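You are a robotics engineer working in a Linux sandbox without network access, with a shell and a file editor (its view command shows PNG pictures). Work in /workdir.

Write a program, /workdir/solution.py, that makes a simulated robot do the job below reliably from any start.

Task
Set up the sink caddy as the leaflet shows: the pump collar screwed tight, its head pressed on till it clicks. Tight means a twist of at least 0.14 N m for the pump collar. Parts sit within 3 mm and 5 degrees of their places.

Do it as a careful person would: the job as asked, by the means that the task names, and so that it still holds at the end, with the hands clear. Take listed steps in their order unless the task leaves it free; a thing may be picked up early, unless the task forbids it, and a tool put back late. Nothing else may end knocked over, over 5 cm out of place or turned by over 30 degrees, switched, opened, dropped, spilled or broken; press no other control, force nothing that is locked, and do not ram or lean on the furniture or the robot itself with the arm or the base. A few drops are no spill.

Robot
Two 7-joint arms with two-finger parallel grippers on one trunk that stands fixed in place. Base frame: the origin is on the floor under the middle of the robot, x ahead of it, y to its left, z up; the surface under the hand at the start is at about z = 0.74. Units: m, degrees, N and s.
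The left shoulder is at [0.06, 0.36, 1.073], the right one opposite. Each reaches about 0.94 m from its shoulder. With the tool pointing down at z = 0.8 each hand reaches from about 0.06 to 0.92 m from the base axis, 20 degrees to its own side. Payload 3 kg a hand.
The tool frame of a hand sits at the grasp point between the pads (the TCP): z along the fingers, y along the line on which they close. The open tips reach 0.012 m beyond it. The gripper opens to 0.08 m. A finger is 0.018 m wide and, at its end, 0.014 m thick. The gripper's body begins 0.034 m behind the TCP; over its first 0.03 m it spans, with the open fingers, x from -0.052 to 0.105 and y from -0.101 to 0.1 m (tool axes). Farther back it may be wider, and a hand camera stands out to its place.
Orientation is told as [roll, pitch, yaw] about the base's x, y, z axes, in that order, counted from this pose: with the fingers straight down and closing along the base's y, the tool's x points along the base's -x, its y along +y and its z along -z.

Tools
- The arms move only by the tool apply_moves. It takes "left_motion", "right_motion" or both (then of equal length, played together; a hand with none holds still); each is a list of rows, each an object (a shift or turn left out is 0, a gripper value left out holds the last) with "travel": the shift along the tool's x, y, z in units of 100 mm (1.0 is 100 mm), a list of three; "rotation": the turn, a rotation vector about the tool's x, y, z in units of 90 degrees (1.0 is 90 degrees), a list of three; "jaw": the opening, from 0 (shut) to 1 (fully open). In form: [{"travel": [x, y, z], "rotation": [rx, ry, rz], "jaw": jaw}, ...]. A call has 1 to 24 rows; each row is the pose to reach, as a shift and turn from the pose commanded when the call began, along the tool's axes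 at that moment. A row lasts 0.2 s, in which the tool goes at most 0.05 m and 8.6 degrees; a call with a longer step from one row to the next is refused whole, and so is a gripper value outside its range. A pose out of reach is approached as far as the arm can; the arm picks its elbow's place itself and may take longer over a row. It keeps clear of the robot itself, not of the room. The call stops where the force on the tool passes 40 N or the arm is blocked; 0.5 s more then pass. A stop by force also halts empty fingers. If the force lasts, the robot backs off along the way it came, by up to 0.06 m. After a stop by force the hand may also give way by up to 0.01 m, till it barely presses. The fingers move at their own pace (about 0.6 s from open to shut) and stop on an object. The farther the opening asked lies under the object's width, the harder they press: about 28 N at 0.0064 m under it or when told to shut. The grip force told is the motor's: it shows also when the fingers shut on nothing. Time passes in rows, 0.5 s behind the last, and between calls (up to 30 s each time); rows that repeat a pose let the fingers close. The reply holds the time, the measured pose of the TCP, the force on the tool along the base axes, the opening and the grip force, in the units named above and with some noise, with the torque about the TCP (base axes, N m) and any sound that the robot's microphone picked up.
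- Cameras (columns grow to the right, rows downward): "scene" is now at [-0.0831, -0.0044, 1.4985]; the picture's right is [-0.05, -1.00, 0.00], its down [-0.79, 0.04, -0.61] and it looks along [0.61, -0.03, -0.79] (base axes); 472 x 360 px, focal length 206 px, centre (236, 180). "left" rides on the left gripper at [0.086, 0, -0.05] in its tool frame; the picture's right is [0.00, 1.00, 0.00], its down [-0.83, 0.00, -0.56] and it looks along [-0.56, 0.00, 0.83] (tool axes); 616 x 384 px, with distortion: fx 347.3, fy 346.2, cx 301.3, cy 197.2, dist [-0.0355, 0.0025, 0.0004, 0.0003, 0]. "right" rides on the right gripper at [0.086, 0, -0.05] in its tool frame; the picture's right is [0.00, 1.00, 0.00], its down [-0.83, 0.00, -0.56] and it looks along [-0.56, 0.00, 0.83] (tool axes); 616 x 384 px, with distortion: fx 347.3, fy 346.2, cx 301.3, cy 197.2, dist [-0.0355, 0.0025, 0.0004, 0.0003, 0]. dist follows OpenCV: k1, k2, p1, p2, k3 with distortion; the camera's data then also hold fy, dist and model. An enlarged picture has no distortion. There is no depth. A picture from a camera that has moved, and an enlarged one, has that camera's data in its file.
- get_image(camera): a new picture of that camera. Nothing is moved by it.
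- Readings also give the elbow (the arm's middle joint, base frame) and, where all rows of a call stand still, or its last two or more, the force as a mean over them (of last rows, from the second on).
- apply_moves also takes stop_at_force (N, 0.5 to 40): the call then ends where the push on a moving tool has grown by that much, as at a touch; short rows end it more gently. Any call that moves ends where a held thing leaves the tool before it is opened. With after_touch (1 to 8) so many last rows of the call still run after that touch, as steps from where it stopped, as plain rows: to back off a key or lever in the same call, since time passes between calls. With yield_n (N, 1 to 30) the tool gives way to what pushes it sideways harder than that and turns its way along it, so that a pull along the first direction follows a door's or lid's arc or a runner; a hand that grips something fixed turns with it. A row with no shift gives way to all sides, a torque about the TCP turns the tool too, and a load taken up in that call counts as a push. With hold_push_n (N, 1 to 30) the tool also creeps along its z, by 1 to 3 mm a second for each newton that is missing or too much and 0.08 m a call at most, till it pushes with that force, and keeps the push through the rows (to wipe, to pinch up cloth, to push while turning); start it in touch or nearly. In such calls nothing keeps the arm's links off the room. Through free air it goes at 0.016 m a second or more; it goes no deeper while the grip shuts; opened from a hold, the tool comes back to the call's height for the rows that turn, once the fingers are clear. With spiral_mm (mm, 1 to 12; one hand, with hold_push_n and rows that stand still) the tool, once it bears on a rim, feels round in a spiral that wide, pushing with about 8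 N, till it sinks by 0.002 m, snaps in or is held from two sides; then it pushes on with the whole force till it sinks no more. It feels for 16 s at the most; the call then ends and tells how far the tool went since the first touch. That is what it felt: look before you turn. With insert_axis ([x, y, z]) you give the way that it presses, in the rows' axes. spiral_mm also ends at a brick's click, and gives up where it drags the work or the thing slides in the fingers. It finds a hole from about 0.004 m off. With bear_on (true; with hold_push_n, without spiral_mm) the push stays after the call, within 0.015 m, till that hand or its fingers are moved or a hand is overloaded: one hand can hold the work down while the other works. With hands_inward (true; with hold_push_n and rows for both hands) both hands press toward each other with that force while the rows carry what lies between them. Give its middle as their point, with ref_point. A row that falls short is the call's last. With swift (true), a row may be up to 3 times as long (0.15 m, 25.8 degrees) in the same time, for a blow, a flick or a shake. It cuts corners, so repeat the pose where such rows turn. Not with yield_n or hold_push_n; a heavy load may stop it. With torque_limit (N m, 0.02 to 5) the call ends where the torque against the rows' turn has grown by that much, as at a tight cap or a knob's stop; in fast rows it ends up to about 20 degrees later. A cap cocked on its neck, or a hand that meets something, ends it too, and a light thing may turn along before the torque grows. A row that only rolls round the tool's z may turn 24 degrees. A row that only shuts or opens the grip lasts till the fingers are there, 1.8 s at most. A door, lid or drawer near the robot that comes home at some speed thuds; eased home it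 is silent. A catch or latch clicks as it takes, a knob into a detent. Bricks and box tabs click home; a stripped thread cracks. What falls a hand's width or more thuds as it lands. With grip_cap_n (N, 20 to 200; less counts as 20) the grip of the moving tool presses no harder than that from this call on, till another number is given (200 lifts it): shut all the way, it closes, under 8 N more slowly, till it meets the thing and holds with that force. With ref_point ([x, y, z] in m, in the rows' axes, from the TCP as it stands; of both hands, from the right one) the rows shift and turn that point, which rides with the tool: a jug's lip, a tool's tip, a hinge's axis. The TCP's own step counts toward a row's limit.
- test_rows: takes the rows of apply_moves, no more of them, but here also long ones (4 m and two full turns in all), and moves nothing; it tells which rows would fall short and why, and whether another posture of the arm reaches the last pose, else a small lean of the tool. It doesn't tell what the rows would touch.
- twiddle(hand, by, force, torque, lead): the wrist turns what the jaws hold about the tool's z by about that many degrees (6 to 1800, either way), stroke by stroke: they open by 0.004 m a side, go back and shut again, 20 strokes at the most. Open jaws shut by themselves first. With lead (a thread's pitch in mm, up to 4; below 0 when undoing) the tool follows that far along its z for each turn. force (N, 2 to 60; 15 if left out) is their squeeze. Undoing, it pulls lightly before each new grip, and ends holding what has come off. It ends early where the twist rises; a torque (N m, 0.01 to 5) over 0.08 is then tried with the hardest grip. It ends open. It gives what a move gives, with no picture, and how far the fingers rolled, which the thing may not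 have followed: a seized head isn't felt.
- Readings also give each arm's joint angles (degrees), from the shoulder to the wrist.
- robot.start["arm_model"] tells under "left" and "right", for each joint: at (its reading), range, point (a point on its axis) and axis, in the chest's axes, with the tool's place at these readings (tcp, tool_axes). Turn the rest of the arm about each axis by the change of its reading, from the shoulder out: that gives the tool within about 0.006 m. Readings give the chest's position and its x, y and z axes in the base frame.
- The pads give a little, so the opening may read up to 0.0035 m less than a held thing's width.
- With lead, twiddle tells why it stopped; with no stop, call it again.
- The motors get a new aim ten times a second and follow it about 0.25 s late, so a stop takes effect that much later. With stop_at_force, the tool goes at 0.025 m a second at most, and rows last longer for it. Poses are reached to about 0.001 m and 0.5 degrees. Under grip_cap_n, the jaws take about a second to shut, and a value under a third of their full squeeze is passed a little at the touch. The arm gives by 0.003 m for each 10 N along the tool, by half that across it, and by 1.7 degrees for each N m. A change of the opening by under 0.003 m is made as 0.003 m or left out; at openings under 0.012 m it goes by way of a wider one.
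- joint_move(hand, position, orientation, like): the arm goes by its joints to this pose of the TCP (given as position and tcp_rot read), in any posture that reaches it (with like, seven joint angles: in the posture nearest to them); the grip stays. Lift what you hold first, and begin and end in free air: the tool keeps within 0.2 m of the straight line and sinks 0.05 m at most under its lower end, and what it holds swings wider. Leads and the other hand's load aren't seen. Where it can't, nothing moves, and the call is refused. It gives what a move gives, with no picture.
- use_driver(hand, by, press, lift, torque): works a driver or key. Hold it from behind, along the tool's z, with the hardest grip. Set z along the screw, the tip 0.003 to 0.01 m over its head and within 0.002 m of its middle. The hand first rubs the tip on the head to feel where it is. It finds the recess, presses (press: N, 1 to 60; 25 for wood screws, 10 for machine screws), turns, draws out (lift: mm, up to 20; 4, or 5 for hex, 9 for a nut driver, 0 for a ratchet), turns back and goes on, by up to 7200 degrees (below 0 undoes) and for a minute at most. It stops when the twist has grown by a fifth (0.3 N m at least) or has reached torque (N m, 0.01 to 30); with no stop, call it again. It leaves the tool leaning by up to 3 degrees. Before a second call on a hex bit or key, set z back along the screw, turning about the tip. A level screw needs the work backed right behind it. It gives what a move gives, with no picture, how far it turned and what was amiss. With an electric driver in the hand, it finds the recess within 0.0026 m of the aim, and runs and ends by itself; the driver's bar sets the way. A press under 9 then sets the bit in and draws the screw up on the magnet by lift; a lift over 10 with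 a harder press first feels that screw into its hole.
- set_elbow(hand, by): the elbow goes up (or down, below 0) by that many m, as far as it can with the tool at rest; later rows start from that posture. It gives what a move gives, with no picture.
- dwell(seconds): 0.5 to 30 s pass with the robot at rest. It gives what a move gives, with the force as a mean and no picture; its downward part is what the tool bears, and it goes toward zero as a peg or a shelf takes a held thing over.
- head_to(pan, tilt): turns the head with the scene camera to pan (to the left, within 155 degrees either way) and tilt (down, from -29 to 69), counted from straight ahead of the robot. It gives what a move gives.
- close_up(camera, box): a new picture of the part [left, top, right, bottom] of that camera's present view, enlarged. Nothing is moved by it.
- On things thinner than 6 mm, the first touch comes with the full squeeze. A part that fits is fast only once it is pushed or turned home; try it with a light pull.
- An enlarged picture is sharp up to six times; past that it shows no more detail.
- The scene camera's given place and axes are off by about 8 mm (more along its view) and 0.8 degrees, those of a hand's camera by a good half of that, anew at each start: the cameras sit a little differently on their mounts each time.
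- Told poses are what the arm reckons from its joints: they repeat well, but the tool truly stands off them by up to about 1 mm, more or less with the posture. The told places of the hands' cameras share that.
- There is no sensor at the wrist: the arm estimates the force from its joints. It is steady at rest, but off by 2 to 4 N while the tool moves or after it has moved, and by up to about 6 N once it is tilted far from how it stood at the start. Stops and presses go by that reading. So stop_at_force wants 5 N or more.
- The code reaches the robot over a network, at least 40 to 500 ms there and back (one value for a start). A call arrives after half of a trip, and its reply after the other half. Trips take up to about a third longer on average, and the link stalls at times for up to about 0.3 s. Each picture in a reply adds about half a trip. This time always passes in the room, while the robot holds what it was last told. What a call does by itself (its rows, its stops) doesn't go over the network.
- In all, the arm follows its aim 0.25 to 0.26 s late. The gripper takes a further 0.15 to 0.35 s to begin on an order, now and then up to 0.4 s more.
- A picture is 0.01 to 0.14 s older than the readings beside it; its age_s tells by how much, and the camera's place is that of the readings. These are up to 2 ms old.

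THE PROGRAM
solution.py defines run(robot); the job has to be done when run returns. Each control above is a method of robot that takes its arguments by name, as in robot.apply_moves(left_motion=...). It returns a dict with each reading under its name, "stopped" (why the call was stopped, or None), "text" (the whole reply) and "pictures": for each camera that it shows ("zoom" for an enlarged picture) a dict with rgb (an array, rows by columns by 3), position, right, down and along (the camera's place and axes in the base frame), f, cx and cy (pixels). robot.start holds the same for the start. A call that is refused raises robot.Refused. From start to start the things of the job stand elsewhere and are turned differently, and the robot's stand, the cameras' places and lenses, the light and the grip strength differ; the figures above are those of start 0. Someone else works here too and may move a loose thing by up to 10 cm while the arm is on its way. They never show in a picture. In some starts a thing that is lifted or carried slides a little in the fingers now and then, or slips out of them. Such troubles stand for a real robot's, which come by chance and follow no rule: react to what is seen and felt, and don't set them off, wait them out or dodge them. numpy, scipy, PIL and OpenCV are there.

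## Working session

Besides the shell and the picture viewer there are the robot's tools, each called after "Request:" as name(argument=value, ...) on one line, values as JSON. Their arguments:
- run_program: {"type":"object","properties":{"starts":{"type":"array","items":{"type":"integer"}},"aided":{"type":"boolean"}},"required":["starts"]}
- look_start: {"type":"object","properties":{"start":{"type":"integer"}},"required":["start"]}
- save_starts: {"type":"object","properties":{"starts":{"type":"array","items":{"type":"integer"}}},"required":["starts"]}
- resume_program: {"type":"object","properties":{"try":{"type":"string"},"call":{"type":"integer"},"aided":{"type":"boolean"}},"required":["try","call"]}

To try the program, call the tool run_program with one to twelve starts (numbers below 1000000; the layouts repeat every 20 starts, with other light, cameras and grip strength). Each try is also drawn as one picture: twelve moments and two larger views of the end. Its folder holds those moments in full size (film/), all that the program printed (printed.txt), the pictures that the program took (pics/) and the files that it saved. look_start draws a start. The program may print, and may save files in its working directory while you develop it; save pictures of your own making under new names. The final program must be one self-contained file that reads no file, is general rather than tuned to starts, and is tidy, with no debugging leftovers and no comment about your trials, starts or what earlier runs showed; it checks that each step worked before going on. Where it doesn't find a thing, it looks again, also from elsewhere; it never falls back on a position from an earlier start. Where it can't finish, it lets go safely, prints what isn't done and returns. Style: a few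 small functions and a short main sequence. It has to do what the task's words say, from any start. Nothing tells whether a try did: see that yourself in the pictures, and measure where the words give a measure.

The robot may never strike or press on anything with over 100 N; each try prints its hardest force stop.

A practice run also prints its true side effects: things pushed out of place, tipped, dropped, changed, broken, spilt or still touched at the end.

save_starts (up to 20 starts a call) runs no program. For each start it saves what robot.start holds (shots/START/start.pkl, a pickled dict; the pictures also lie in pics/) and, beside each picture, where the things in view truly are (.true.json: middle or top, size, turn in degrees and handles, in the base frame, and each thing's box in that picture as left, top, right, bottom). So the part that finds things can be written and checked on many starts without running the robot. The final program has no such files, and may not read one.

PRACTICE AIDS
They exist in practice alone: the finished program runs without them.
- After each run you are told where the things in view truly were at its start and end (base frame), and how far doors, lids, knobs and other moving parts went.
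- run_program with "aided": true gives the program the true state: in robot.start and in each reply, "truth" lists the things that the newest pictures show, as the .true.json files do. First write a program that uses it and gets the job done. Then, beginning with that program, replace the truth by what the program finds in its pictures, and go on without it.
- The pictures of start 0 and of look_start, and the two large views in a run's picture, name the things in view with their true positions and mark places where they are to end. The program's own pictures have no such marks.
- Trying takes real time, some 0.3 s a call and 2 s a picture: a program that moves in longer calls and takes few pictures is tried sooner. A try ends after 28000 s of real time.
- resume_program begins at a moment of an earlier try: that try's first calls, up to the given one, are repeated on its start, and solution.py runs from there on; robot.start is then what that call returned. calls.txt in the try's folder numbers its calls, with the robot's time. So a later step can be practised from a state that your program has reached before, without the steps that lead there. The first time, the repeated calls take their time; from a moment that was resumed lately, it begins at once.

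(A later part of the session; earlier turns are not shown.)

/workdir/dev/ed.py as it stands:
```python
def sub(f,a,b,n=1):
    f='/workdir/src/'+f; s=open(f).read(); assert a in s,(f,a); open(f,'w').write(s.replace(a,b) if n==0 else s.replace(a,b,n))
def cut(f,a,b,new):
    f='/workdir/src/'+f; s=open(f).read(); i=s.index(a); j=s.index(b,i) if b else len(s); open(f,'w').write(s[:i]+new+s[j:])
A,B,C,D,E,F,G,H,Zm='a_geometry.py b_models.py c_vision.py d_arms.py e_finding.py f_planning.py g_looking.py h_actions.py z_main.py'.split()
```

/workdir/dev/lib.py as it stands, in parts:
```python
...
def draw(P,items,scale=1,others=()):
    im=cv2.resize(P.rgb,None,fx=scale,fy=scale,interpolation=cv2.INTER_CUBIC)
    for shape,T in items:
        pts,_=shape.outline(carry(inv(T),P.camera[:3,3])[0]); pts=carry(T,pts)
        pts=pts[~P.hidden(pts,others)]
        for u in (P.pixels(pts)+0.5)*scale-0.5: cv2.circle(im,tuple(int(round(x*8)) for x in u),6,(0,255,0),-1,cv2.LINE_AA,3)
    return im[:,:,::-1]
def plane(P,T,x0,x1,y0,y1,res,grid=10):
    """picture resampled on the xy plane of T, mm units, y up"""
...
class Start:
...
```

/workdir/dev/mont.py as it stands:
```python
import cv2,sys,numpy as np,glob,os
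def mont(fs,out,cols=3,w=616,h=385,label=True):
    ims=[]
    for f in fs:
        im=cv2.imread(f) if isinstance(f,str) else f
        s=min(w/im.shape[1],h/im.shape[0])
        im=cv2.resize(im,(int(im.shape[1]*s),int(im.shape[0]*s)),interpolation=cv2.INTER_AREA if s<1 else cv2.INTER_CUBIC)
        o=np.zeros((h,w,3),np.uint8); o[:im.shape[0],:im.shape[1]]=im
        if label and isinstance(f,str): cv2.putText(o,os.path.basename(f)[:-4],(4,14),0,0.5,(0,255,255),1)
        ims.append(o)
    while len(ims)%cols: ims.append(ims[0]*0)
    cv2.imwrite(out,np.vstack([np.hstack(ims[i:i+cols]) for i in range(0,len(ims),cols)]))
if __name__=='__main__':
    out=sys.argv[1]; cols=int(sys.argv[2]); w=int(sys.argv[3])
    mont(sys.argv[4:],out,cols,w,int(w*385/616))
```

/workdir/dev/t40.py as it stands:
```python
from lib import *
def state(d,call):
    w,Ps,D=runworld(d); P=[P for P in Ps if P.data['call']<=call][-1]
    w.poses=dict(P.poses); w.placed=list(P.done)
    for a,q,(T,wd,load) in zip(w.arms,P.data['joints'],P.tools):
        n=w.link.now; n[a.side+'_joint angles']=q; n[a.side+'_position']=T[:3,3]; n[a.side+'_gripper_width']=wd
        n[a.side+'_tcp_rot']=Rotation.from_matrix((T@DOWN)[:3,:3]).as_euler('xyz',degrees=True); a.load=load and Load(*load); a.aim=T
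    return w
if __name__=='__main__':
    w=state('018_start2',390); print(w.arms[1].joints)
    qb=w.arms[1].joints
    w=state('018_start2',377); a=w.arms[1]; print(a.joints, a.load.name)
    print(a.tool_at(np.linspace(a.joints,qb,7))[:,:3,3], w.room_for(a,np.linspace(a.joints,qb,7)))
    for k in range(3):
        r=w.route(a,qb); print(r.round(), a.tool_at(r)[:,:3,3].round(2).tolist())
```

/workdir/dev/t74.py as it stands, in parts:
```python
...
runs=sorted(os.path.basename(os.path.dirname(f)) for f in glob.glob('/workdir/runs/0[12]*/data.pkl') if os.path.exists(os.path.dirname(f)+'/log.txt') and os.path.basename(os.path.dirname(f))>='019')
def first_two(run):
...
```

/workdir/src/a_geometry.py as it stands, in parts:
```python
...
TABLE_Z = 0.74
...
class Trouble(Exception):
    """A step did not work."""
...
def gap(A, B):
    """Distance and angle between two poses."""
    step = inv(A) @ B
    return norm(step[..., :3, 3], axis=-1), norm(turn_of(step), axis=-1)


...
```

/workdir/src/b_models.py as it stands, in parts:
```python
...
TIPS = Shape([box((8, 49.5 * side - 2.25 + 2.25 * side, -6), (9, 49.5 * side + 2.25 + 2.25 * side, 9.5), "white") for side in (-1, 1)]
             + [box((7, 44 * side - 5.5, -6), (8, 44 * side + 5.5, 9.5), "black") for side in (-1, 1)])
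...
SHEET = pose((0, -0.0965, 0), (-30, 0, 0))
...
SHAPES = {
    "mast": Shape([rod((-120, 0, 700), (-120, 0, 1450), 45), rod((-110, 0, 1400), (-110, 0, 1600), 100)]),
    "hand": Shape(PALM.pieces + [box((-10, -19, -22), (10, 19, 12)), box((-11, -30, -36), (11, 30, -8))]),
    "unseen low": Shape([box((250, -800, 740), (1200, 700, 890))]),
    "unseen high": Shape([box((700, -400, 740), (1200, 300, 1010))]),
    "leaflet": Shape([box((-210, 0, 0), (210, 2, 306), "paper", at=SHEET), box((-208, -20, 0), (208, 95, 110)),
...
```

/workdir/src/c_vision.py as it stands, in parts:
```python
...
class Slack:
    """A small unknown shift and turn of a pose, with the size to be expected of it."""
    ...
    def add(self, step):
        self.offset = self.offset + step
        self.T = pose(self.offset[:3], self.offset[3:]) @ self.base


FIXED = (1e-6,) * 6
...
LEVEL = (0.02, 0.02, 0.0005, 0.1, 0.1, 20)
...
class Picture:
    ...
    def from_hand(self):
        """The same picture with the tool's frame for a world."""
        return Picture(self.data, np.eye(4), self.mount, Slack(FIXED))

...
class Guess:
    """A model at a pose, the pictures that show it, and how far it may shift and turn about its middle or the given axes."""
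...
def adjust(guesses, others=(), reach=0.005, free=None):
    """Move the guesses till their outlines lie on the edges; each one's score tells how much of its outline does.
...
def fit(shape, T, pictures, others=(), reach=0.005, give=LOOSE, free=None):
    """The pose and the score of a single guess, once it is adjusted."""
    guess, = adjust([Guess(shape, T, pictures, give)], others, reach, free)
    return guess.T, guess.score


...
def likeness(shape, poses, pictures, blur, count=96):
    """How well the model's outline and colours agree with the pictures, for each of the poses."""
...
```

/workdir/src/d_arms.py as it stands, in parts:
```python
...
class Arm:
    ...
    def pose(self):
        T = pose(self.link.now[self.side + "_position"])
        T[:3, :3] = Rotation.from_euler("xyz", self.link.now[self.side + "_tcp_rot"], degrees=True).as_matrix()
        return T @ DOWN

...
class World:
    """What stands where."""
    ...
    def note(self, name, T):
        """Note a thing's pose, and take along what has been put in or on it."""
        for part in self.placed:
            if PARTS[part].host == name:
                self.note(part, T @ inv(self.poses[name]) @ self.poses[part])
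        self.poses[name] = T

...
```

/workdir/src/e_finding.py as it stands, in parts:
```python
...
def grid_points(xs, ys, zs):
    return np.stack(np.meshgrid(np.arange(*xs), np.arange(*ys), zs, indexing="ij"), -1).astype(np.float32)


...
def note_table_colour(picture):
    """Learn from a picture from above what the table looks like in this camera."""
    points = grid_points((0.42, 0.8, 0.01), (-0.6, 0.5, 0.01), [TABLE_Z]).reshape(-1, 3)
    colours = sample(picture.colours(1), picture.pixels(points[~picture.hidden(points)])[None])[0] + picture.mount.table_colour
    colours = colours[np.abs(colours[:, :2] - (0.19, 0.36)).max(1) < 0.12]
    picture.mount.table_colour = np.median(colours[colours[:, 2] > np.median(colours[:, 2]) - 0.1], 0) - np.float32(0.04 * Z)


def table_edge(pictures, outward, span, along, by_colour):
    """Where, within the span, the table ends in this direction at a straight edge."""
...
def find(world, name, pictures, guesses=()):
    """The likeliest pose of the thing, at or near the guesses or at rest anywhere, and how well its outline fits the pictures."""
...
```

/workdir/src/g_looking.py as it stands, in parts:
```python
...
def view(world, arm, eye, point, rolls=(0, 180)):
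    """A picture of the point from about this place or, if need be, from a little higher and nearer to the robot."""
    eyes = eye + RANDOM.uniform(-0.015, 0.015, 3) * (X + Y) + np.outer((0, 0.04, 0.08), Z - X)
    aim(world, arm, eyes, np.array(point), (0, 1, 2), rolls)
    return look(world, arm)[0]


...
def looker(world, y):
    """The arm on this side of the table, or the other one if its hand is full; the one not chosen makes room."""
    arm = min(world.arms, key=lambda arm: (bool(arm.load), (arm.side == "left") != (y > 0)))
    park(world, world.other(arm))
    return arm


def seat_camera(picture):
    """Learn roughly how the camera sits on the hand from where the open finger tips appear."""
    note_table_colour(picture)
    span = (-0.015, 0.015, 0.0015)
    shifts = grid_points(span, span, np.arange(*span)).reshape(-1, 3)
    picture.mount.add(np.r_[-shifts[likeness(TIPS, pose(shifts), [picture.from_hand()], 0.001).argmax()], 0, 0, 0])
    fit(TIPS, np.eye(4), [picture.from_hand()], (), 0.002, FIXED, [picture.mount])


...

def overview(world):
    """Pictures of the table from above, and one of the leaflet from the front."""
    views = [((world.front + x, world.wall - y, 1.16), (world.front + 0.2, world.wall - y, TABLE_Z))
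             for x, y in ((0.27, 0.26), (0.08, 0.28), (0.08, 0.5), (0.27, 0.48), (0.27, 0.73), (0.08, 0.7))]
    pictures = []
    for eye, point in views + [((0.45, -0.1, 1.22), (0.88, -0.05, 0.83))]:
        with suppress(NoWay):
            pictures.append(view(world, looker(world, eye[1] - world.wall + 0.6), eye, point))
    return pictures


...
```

View /workdir/m.png

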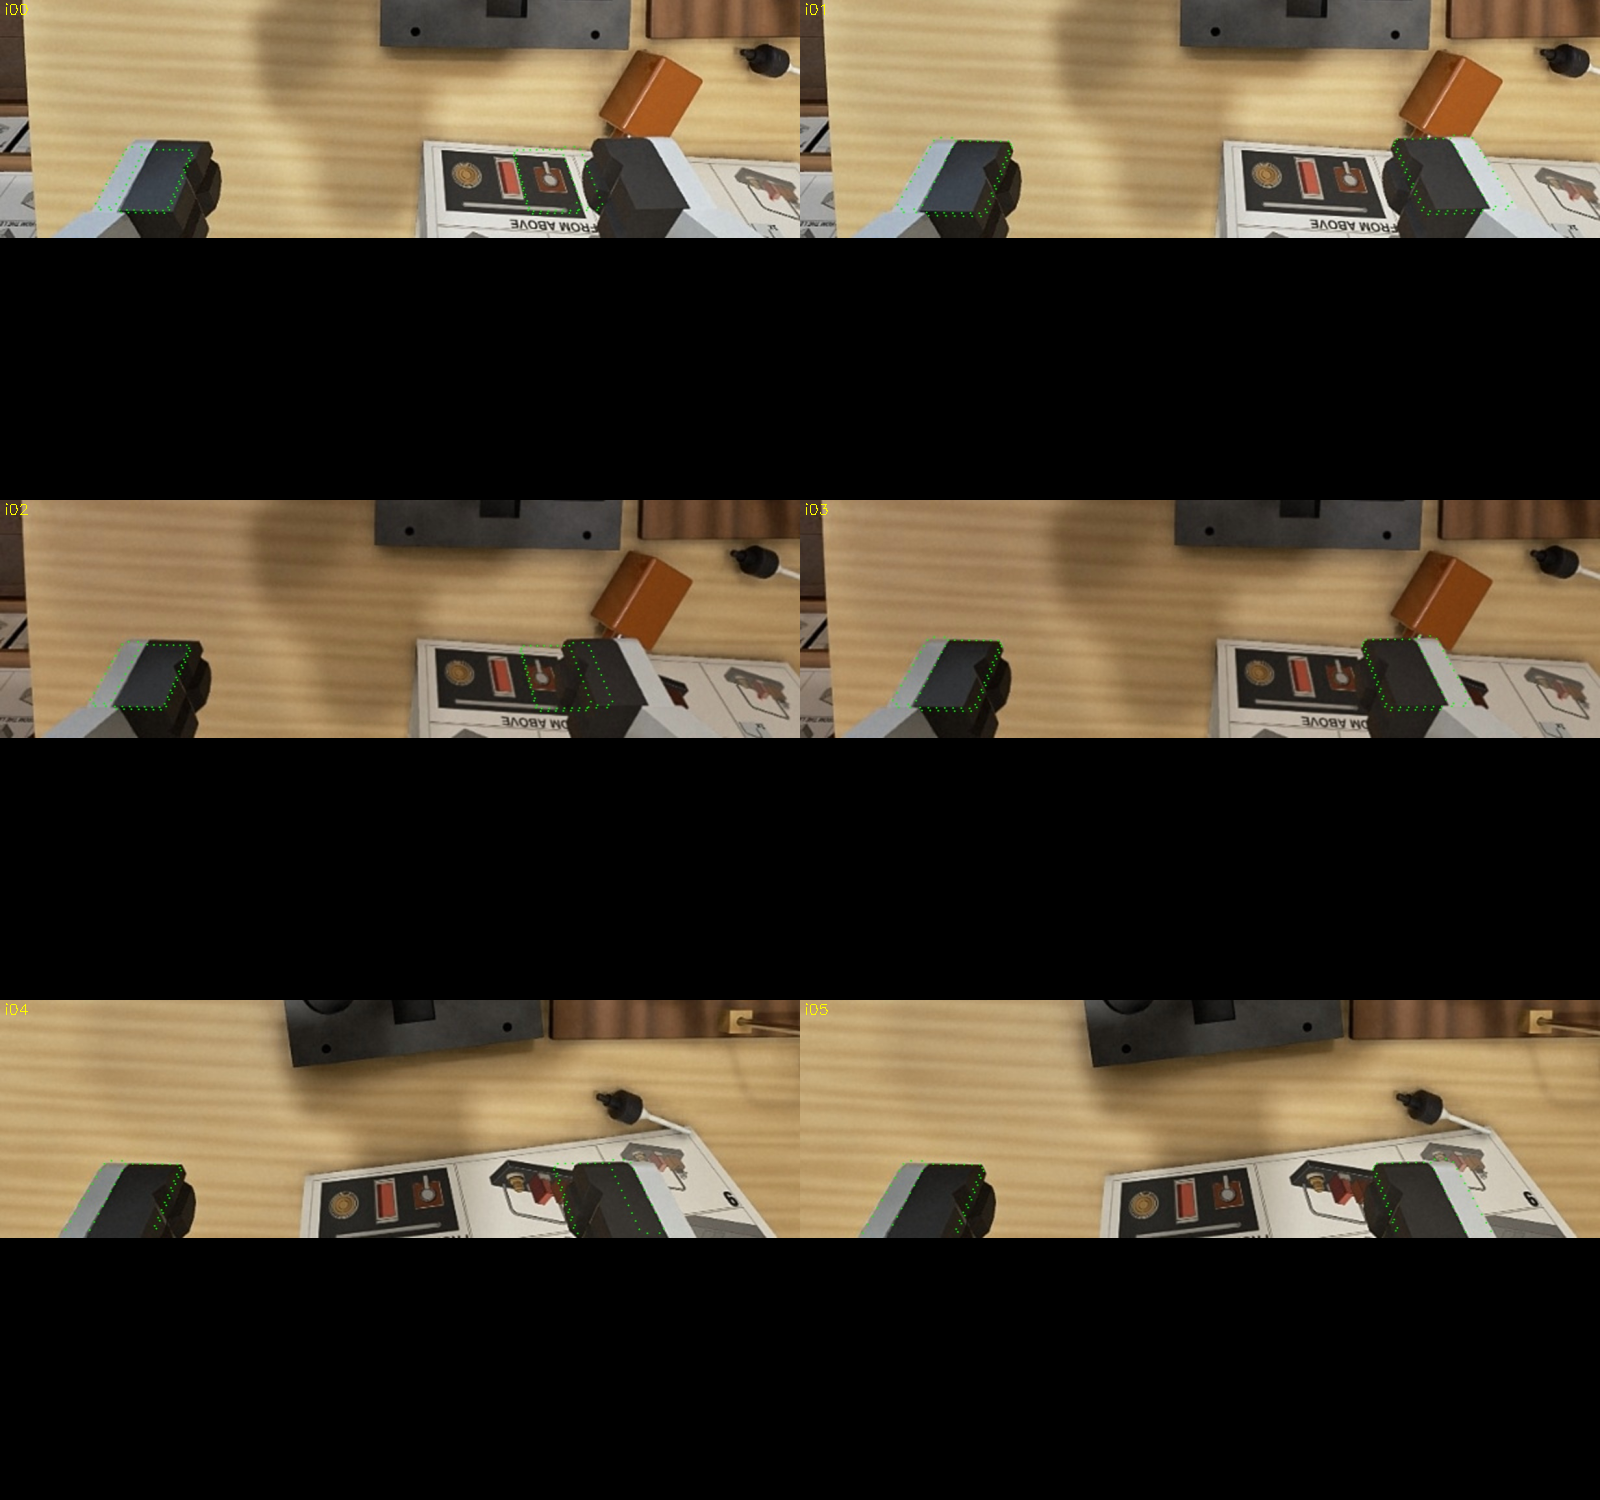

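```bash
cd /workdir/dev && export OPENBLAS_NUM_THREADS=1 && cp -r ../src ../bak/src10 && python3 - <<'E'
from ed import *
cut(G,'def seat_camera','def overview','''def seat_cameras(world, pictures):
    """Learn roughly how the cameras sit on the hands from where the open finger tips appear."""
    span = (-0.018, 0.018, 0.0015)
    shifts = grid_points(span, span, np.arange(*span)).reshape(-1, 3)
    for mount in (arm.mount for arm in world.arms):
        mount.add(-mount.offset)
        own = [picture.from_hand() for picture in pictures if picture.mount is mount]
        mount.add(np.r_[-shifts[likeness(TIPS, pose(shifts), own, 0.001).argmax()], 0, 0, 0])
        fit(TIPS, np.eye(4), own, (), 0.002, FIXED, [mount])


def views_of_caddy(world, caddy):
    """Pictures of the caddy by both cameras, each turned in three ways."""
    top, pictures = caddy[:3, 3] + 0.017 * Z, []
    for side in (-1, 1):
        arm = looker(world, side)
        for offset, rolls in (((-0.15, 0.08 * side, 0.28), (180,)), ((0, 0.17 * side, 0.3), (-90 * side,)), ((0, 0, 0.36), (0, 30, -30))):
            with suppress(NoWay):
                pictures.append(view(world, arm, top + offset, top, rolls))
    return pictures


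def calibrate(world, caddy, pictures):
    """Learn from views of the caddy and of the finger tips exactly how the cameras sit, and where the caddy stands."""
    guess = Guess(SHAPES["caddy"], caddy, pictures, LEVEL)
    adjust([guess], (), 0.01, [Slack(FIXED)])
    for reach in (0.008, 0.003):
        adjust([guess, Guess(TIPS, np.eye(4), [picture.from_hand() for picture in pictures])], (), reach,
               [arm.mount for arm in world.arms] + [picture.drift for picture in pictures])
    if guess.score < 0.35 or len(pictures) < 5:
        raise Trouble("the caddy could not be measured")
    world.note("caddy", guess.T)
    world.unsure.discard("caddy")


def first_look(world):
    """Set up the cameras and find the caddy, the table's near edge and the wall beside it."""
    pictures = [view(world, arm, (0.55, y, 1.22), (0.58, y, TABLE_Z), (180,)) for arm, y in zip(world.arms[::-1], (-0.22, 0.25))]
    for picture in pictures:
        note_table_colour(picture)
    seat_cameras(world, pictures)
    caddy, score = find(world, "caddy", pictures)
    if score < 0.1:
        raise Trouble("the caddy was not found")
    pictures += views_of_caddy(world, caddy)
    seat_cameras(world, pictures)
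    calibrate(world, find(world, "caddy", pictures, [caddy])[0], pictures[2:])
    world.front = table_edge(pictures, -X, (0.15, 0.55), (-0.5, 0.5), True).min() - 0.005
    world.wall = table_edge(pictures, Y, (0.47, 0.8), (0.4, 0.9), False).min() + 0.005
    return pictures


''')
E
cat > t76.py <<'E'
from t74 import *
for run in runs[int(sys.argv[1])::2]:
    Ps,D,M=first_two(run); w=World(Start(D))
    for a in w.arms: a.mount=M[a.side]
    for P in Ps[:2]: note_table_colour(P)
    seat_cameras(w,Ps[:2]); T,s0=find(w,'caddy',Ps[:2]); seat_cameras(w,Ps[:8])
    e=lambda: [round(norm(a.mount.offset[:3]-D['mounts'][a.side][0][:3])*1000,1) for a in w.arms]; e1=e()
    T1,s1=find(w,'caddy',Ps[:8],[T]); calibrate(w,T1,Ps[2:8]); U=D['poses']['caddy']
    print(run,'%.2f %.2f'%(s0,s1),'%.1f %.1f %.1f'%tuple(1000*gap(x,U)[0] for x in (T,T1,w.poses['caddy'])),[float(x) for x in e1],[float(x) for x in e()],flush=True)
E
time (python3 t76.py 0 > o1.txt 2>&1 & python3 t76.py 1 > o2.txt 2>&1; wait); cat o1.txt o2.txt | sort
```

```text
022_start0 0.57 0.53 0.7 0.6 0.3 [0.2, 0.2] [0.1, 0.1]
022_start1 0.52 0.38 3.5 1.0 0.8 [0.0, 0.3] [0.1, 0.0]
022_start3 0.59 0.45 4.6 4.0 3.1 [0.1, 0.1] [0.1, 0.1]
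022_start4 0.56 0.57 0.4 0.6 0.2 [0.1, 0.1] [0.1, 0.0]
022_start5 0.56 0.46 1.7 0.7 0.7 [0.3, 0.1] [0.3, 0.3]
022_start7 0.45 0.32 2.1 1.7 1.3 [0.3, 0.2] [0.3, 0.1]
022_start8 0.61 0.45 1.4 0.6 0.7 [0.1, 0.1] [0.0, 0.0]
022_start9 0.50 0.62 1.0 0.6 0.4 [0.0, 0.0] [0.0, 0.0]
025_start41 0.58 0.31 4.1 3.0 1.7 [0.7, 0.3] [0.5, 0.4]
025_start47 0.51 0.37 2.4 1.8 0.9 [0.2, 0.2] [0.2, 0.2]
025_start48 0.51 0.50 2.0 0.3 0.6 [0.1, 0.1] [0.0, 0.0]
025_start49 0.52 0.43 3.3 1.1 0.6 [0.2, 0.3] [0.2, 0.2]
025_start50 0.51 0.49 0.3 1.3 1.2 [0.2, 0.0] [0.0, 0.0]
025_start53 0.55 0.38 3.6 1.4 0.8 [0.0, 0.2] [0.0, 0.1]
025_start54 0.37 0.39 4.2 0.6 0.9 [0.0, 0.3] [0.2, 0.2]
025_start55 0.54 0.36 3.9 1.9 0.6 [0.2, 0.2] [0.0, 0.1]
025_start56 0.56 0.61 1.2 0.4 0.4 [0.1, 0.2] [0.0, 0.0]
025_start57 0.57 0.44 3.4 0.2 0.8 [0.9, 0.2] [0.7, 0.1]
025_start58 0.64 0.43 23.1 25.2 25.1 [1.4, 0.2] [0.0, 0.0]
025_start59 0.53 0.49 0.9 0.8 0.7 [0.2, 0.3] [0.0, 0.0]
026_start0 0.60 0.56 0.4 0.3 0.4 [0.2, 0.0] [0.1, 0.0]
026_start1 0.53 0.36 3.2 0.7 0.7 [0.1, 0.3] [0.1, 0.1]
026_start10 0.20 0.29 4.1 1.5 0.6 [0.2, 0.2] [0.1, 0.1]
026_start11 0.54 0.48 2.2 0.9 0.8 [0.1, 0.2] [0.1, 0.1]
026_start2 0.60 0.55 1.6 0.9 0.3 [0.1, 0.1] [0.1, 0.1]
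026_start3 0.54 0.46 1.1 0.5 0.3 [0.1, 0.1] [0.1, 0.1]
026_start4 0.52 0.49 0.5 0.9 0.2 [0.1, 0.0] [0.0, 0.0]
026_start5 0.53 0.47 2.2 0.9 0.4 [0.1, 0.1] [0.3, 0.3]
026_start6 0.41 0.26 4.7 3.5 0.6 [0.4, 0.1] [0.3, 0.2]
026_start7 0.44 0.33 2.6 0.4 0.0 [0.2, 0.0] [0.1, 0.1]
026_start8 0.59 0.45 0.8 1.0 0.6 [0.1, 0.1] [0.0, 0.0]
026_start9 0.54 0.59 1.0 0.7 0.3 [0.0, 0.0] [0.0, 0.0]
027_start10 0.26 0.30 4.7 0.9 0.7 [0.2, 0.1] [0.2, 0.1]
027_start12 0.52 0.33 1.5 2.6 0.7 [0.3, 0.2] [0.3, 0.4]
027_start13 0.52 0.43 1.0 0.2 0.1 [0.2, 0.1] [0.1, 0.0]
027_start14 0.55 0.33 2.6 1.1 0.8 [0.2, 0.2] [0.2, 0.1]
027_start15 0.54 0.38 3.7 0.6 1.2 [0.1, 0.3] [0.1, 0.1]
027_start16 0.52 0.37 5.3 1.8 0.4 [0.2, 0.4] [0.2, 0.8]
027_start17 0.58 0.41 1.9 2.9 1.5 [0.1, 0.3] [0.1, 0.1]
027_start18 0.53 0.28 5.3 2.3 0.6 [0.2, 0.4] [0.1, 0.1]
027_start19 0.42 0.48 1.1 0.5 0.4 [0.3, 0.0] [0.2, 0.0]
027_start3 0.60 0.45 1.9 1.3 0.3 [0.1, 0.1] [0.0, 0.0]
027_start4 0.54 0.51 0.6 0.6 0.3 [0.2, 0.1] [0.1, 0.0]
027_start7 0.45 0.31 1.7 1.2 1.1 [0.3, 0.0] [0.0, 0.0]
real	5m45.168s
user	10m35.847s
sys	0m27.519s
```

```bash
cd /workdir && grep -hE "leaflet" runs/027_start4/log.txt runs/026_start4/log.txt runs/027_start14/log.txt | cut -c1-150 | head -60; echo; for f in runs/02[567]_*/log.txt; do grep -E "find leaflet" $f | awk '{printf "%s ", $5}'; echo -n "| "; done
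```

```text
   5.6 #3 STOCK ['board', 'bottle', 'brush', 'caddy', 'collar', 'cup', 'grid', 'head', 'leaflet', 'rail', 'scourer']
 100.0 #56   fit leaflet 0-14 0.13 d [-1.1, -3.0, 0.0] [-0.0, 0.0, -1.2] at [0.9868, 0.0399, 0.873] lean 0.0
 100.0 #56   fit leaflet 0-14 0.21 d [1.0, 4.0, 0.0] [0.0, 0.0, -3.2] at [1.2204, 0.0737, 0.873] lean 0.0
 100.0 #56   fit leaflet 0-14 0.08 d [0.3, 0.0, 0.0] [-0.0, -0.0, -3.1] at [1.1375, 0.0336, 0.873] lean 0.0
 100.0 #56   find leaflet 0.21 [1.2204, 0.0737, 0.873] lean 0
 100.0 #56 TROUBLE the leaflet was not found
 128.4 #58 STOCK ['board', 'bottle', 'brush', 'collar', 'cup', 'grid', 'head', 'leaflet', 'rail', 'scourer']
 168.8 #82   fit leaflet 15-21 0.38 d [1.9, -3.9, -0.1] [-0.0, -0.0, 1.9] at [0.8983, -0.0551, 0.8729] lean 0.0
 168.8 #82   fit leaflet 15-21 0.14 d [-3.7, -2.3, -0.0] [0.0, 0.0, 1.2] at [0.9964, -0.1383, 0.873] lean 0.0
 168.8 #82   fit leaflet 15-21 0.24 d [-1.0, 2.4, -0.0] [-0.0, -0.0, -0.9] at [1.0038, -0.0069, 0.873] lean 0.0
 168.8 #82   find leaflet 0.38 [0.8983, -0.0551, 0.8729] lean 0
 434.6 #194   fit leaflet 56-62 0.47 d [0.4, -0.2, 0.2] [-0.0, 0.0, -0.1] at [0.8987, -0.0552, 0.8731] lean 0.0
 599.5 #263   fit leaflet 73-79 0.51 d [0.1, -0.1, 0.1] [-0.0, 0.0, -0.1] at [0.8984, -0.0552, 0.873] lean 0.0
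1142.0 #521   fit leaflet 149-155 0.46 d [0.0, -0.2, 0.3] [-0.0, 0.0, -0.1] at [0.8983, -0.0553, 0.8732] lean 0.0
1556.2 #746   fit leaflet 222-228 0.43 d [0.8, -0.6, 0.1] [-0.0, 0.0, -0.2] at [0.8991, -0.0556, 0.8731] lean 0.0
1686.6 #810   fit leaflet 240-246 0.46 d [-0.1, -0.2, 0.1] [0.0, 0.0, -0.0] at [0.8982, -0.0553, 0.873] lean 0.0
1955.1 #972   fit leaflet 291-297 0.49 d [0.0, -0.9, 0.2] [-0.0, 0.0, -0.0] at [0.8984, -0.0559, 0.8731] lean 0.0
2067.7 #1024   fit leaflet 307-313 0.55 d [0.3, 0.4, 0.3] [0.0, 0.0, 0.0] at [0.8986, -0.0546, 0.8732] lean 0.0
   6.2 #3 STOCK ['board', 'bottle', 'brush', 'caddy', 'collar', 'cup', 'grid', 'head', 'leaflet', 'rail', 'scourer']
  93.4 #56   fit leaflet 0-14 0.16 d [-1.2, 0.6, 0.0] [-0.0, 0.0, 0.3] at [0.9185, -0.0536, 0.873] lean 0.0
  93.4 #56   fit leaflet 0-14 0.08 d [-2.8, -1.6, -0.0] [0.0, -0.0, 0.2] at [1.0282, 0.003, 0.873] lean 0.0
  93.4 #56   fit leaflet 0-14 0.11 d [-1.0, 2.6, 0.0] [0.0, -0.0, -0.4] at [1.0168, -0.1119, 0.873] lean 0.0
  93.4 #56   find leaflet 0.16 [0.9185, -0.0536, 0.873] lean 0
  93.4 #56 TROUBLE the leaflet was not found
 120.1 #58 STOCK ['board', 'bottle', 'brush', 'collar', 'cup', 'grid', 'head', 'leaflet', 'rail', 'scourer']
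 163.0 #82   fit leaflet 15-21 0.35 d [1.0, -3.0, 0.1] [0.0, -0.0, 0.1] at [0.8983, -0.0548, 0.8731] lean 0.0
 163.0 #82   fit leaflet 15-21 0.10 d [0.3, -4.0, -0.0] [-0.0, -0.0, -0.1] at [0.9945, -0.0814, 0.873] lean 0.0
 163.0 #82   fit leaflet 15-21 0.10 d [5.2, -0.2, 0.0] [0.0, -0.0, -0.4] at [1.0243, -0.0797, 0.873] lean 0.0
 163.0 #82   find leaflet 0.35 [0.8983, -0.0548, 0.8731] lean 0
 385.7 #193   fit leaflet 56-62 0.38 d [-0.6, 0.4, 0.1] [-0.0, 0.0, 0.0] at [0.8977, -0.0544, 0.8732] lean 0.0
   4.4 #2 STOCK ['board', 'bottle', 'brush', 'caddy', 'collar', 'cup', 'grid', 'head', 'leaflet', 'rail', 'scourer']
  89.6 #55   fit leaflet 0-14 0.36 d [-0.3, -0.7, 0.1] [-0.0, 0.0, -0.2] at [0.7462, -0.0345, 0.8731] lean 0.0
  89.6 #55   fit leaflet 0-14 0.18 d [-1.1, 0.9, -0.0] [-0.0, -0.0, -0.6] at [0.9793, -0.365, 0.873] lean 0.0
  89.6 #55   find leaflet 0.36 [0.7462, -0.0345, 0.8731] lean 0
 325.3 #171   fit leaflet 50-56 0.25 d [0.4, 4.1, 0.0] [-0.0, -0.0, 0.0] at [0.7466, -0.0304, 0.8731] lean 0.0
 364.4 #184   fit leaflet 50-59 0.33 d [3.9, -1.3, 0.0] [-0.0, 0.0, 0.6] at [0.7476, -0.0357, 0.873] lean 0.0
 364.4 #184   fit leaflet 50-59 0.26 d [-8.2, 1.1, 0.0] [-0.0, 0.0, 3.8] at [0.9918, -0.1112, 0.873] lean 0.0
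 364.4 #184   fit leaflet 50-59 0.11 d [-0.2, -1.1, -0.0] [-0.0, 0.0, 0.1] at [0.9809, -0.3661, 0.873] lean 0.0
 364.4 #184   find leaflet 0.33 [0.7476, -0.0357, 0.873] lean 0
 584.7 #303   fit leaflet 87-93 0.34 d [0.3, -1.0, 0.1] [-0.0, 0.0, 0.2] at [0.7479, -0.0367, 0.8731] lean 0.0
 694.6 #348   fit leaflet 101-107 0.24 d [-0.6, -0.5, 0.0] [0.0, -0.0, 0.4] at [0.747, -0.0361, 0.873] lean 0.0
 724.1 #357   fit leaflet 101-110 0.29 d [-3.6, 6.1, 0.0] [0.0, 0.0, 0.5] at [0.7473, -0.0306, 0.8731] lean 0.0
 724.1 #357   fit leaflet 101-110 0.11 d [1.8, -0.8, -0.0] [-0.0, 0.0, 1.3] at [0.8387, -0.0624, 0.873] lean 0.0
 724.1 #357   fit leaflet 101-110 0.10 d [0.9, 0.2, 0.0] [0.0, -0.0, -1.0] at [0.9449, -0.3731, 0.873] lean 0.0
 724.1 #357   find leaflet 0.29 [0.7473, -0.0306, 0.8731] lean 0
 808.5 #392   fit leaflet 115-121 0.26 d [-0.7, -0.6, -0.0] [-0.0, 0.0, -0.1] at [0.7466, -0.0312, 0.8731] lean 0.0
 839.1 #401   fit leaflet 115-124 0.33 d [-0.5, 0.6, -0.0] [-0.0, 0.0, -0.1] at [0.7486, -0.0368, 0.873] lean 0.0
 839.1 #401   fit leaflet 115-124 0.14 d [0.1, 1.6, -0.0] [0.0, -0.0, 0.9] at [0.9771, -0.3632, 0.873] lean 0.0
 839.1 #401   find leaflet 0.33 [0.7486, -0.0368, 0.873] lean 0
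 938.5 #443   fit leaflet 133-139 0.33 d [0.1, 0.4, 0.0] [-0.0, 0.0, -0.1] at [0.7487, -0.0364, 0.873] lean 0.0
1074.8 #495   fit leaflet 151-157 0.32 d [0.4, 0.5, -0.0] [-0.0, 0.0, -0.2] at [0.749, -0.0363, 0.873] lean 0.0
1208.9 #546   fit leaflet 169-175 0.29 d [-0.0, -0.1, 0.0] [-0.0, 0.0, -0.3] at [0.7485, -0.0369, 0.873] lean 0.0
1241.7 #555   fit leaflet 169-178 0.11 d [0.5, -1.2, -0.0] [0.0, 0.0, 0.7] at [0.768, -0.0272, 0.873] lean 0.0
1241.7 #555   fit leaflet 169-178 0.21 d [-1.4, -2.4, -0.0] [0.0, 0.0, 0.2] at [0.8513, -0.0701, 0.873] lean 0.0
1241.7 #555   fit leaflet 169-178 0.12 d [-0.4, -2.7, 0.0] [-0.0, 0.0, -0.8] at [0.9858, -0.3745, 0.873] lean 0.0
1241.7 #555   find leaflet 0.21 [0.8513, -0.0701, 0.873] lean 0
1241.7 #555 TROUBLE the leaflet was not found
1252.2 #556 STOCK ['collar', 'leaflet']
1282.6 #579   fit leaflet 179-185 0.27 d [-1.3, 0.5, 0.0] [0.0, -0.0, 0.0] at [0.7473, -0.0363, 0.873] lean 0.0
1312.0 #588   fit leaflet 179-188 0.12 d [0.2, -1.7, 0.0] [-0.0, 0.0, -0.3] at [0.9829, -0.3675, 0.873] lean 0.0

0.33 | 0.38 | 0.39 | 0.52 | 0.50 | 0.38 | 0.31 | 0.44 | 0.35 | 0.39 | 0.37 | 0.48 | 0.42 | 0.44 | 0.47 | 0.46 | 0.42 | 0.47 | 0.16 0.35 | 0.40 | 0.40 | 0.43 | 0.45 | 0.44 | 0.43 | 0.39 | 0.42 | 0.36 0.33 0.29 0.33 0.21 0.12 | 0.32 0.38 | 0.45 0.30 | 0.36 0.29 | 0.46 | 0.42 | 0.45 | 0.21 0.38 | 0.39 | 
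```

```bash
cd /workdir/dev && export OPENBLAS_NUM_THREADS=1 && cat > t77.py <<'E'
from t74 import *
k=0
for run in ('027_start14','027_start4'):
    Ps,D,M=first_two(run)
    for m in M: M[m].add(D['mounts'][m][0]); M[m].table_colour=D['mounts'][m][1]
    T=D['poses']['leaflet'] if 'start4' in run else Ps[15].data['poses']['leaflet']; print(T)
    for i in (0,1,11,12,13,14):
        cv2.imwrite('/tmp/i%02d.jpg'%k,draw(Ps[i],[(SHAPES['leaflet'],T)],1)); k+=1
E
python3 t77.py; cd ..; python3 dev/mont.py m.png 3 520 /tmp/i0[0-9].jpg /tmp/i1[01].jpg; python3 - <<'E'
import json,glob
for i in range(20):
    for f in sorted(glob.glob(f'/workdir/shots/{i}/pics/*scene*.true.json'))[:1]:
        d=json.load(open(f)); d=d if isinstance(d,list) else d.get('things',d)
        t={x['name']:x for x in d}
        print(i,*[(t[n]['centre'],t[n]['yaw']) for n in ('caddy leaflet','sink caddy') if n in t])
E
```

```text
[[ 0.0235  0.9997  0.0001  0.747 ]
 [-0.9997  0.0235  0.0001 -0.0345]
 [ 0.0001 -0.0001  1.      0.7411]
 [ 0.      0.      0.      1.    ]]
[[-0.0105  0.9999 -0.      0.8991]
 [-0.9999 -0.0105  0.     -0.0551]
 [ 0.      0.      1.      0.7409]
 [ 0.      0.      0.      1.    ]]
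0 ([0.842, -0.09, 0.873], -83.0) ([0.568, -0.198, 0.757], -83.0)
1 ([0.648, -0.238, 0.757], -98.0)
2 ([0.89, -0.079, 0.873], -88.0) ([0.579, -0.226, 0.757], -100.0)
3 ([0.616, -0.156, 0.757], -90.0)
4 ([0.897, -0.053, 0.873], -91.0) ([0.605, -0.21, 0.757], -90.0)
5 ([0.887, -0.079, 0.873], -88.0) ([0.594, -0.216, 0.757], -83.0)
6 ([0.863, 0.019, 0.873], -92.0) ([0.559, -0.135, 0.757], -108.0)
7 ([0.835, -0.056, 0.873], -88.0) ([0.562, -0.172, 0.757], -59.0)
8 ([0.795, -0.094, 0.873], -87.0) ([0.52, -0.232, 0.757], -81.0)
9 ([0.681, -0.11, 0.757], -93.0)
10 ([0.846, 0.011, 0.873], -95.0) ([0.564, -0.109, 0.757], -92.0)
11 ([0.84, -0.103, 0.873], -99.0) ([0.564, -0.227, 0.757], -95.0)
12 ([0.892, -0.08, 0.873], -85.0) ([0.582, -0.224, 0.757], -95.0)
13 ([0.889, -0.008, 0.873], -94.0) ([0.633, -0.174, 0.757], -89.0)
14 ([0.746, -0.034, 0.873], -89.0) ([0.424, -0.173, 0.757], -94.0)
15 ([0.845, -0.05, 0.873], -100.0) ([0.547, -0.164, 0.757], -94.0)
16 ([0.798, -0.094, 0.873], -89.0) ([0.527, -0.215, 0.757], -80.0)
17 ([0.606, -0.237, 0.757], -87.0)
18 ([0.914, -0.108, 0.873], -90.0) ([0.621, -0.229, 0.757], -87.0)
19 ([0.959, -0.009, 0.873], -95.0) ([0.628, -0.176, 0.757], -81.0)
```

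View /workdir/m.png

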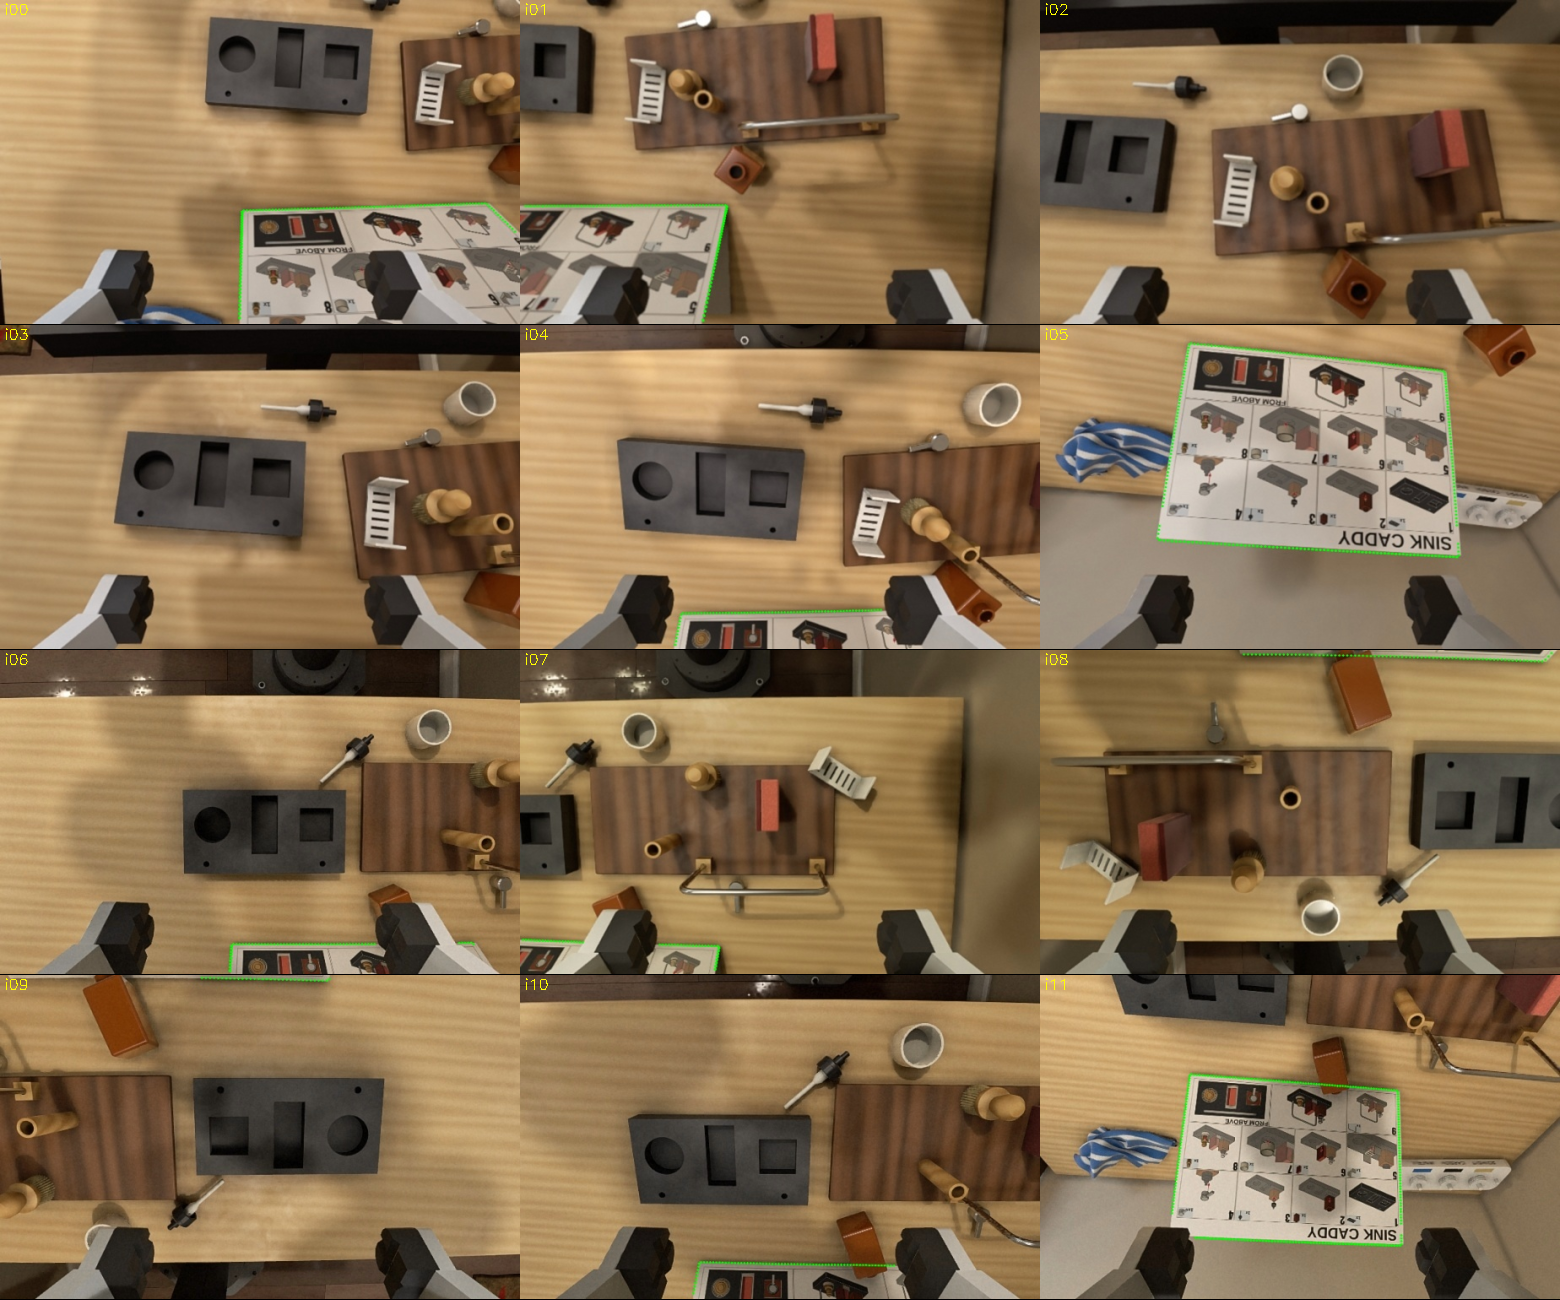

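```bash
cd /workdir/dev && export OPENBLAS_NUM_THREADS=1 && cat > t78.py <<'E'
from t74 import *
k=0
for run in ('027_start14','027_start4'):
    Ps,D,M=first_two(run)
    for m in M: M[m].add(D['mounts'][m][0]); M[m].table_colour=D['mounts'][m][1]
    T=D['poses']['leaflet'] if 'start4' in run else Ps[15].data['poses']['leaflet']
    cv2.imwrite('/tmp/i%02d.jpg'%k,plane(Ps[14],T@SHEET@pose(turn=(90,0,0)),-230,230,-20,325,0.5,20)); k+=1
E
python3 t78.py; cd ..; python3 dev/mont.py m.png 2 920 /tmp/i0[01].jpg
```

```text
(no output)
```

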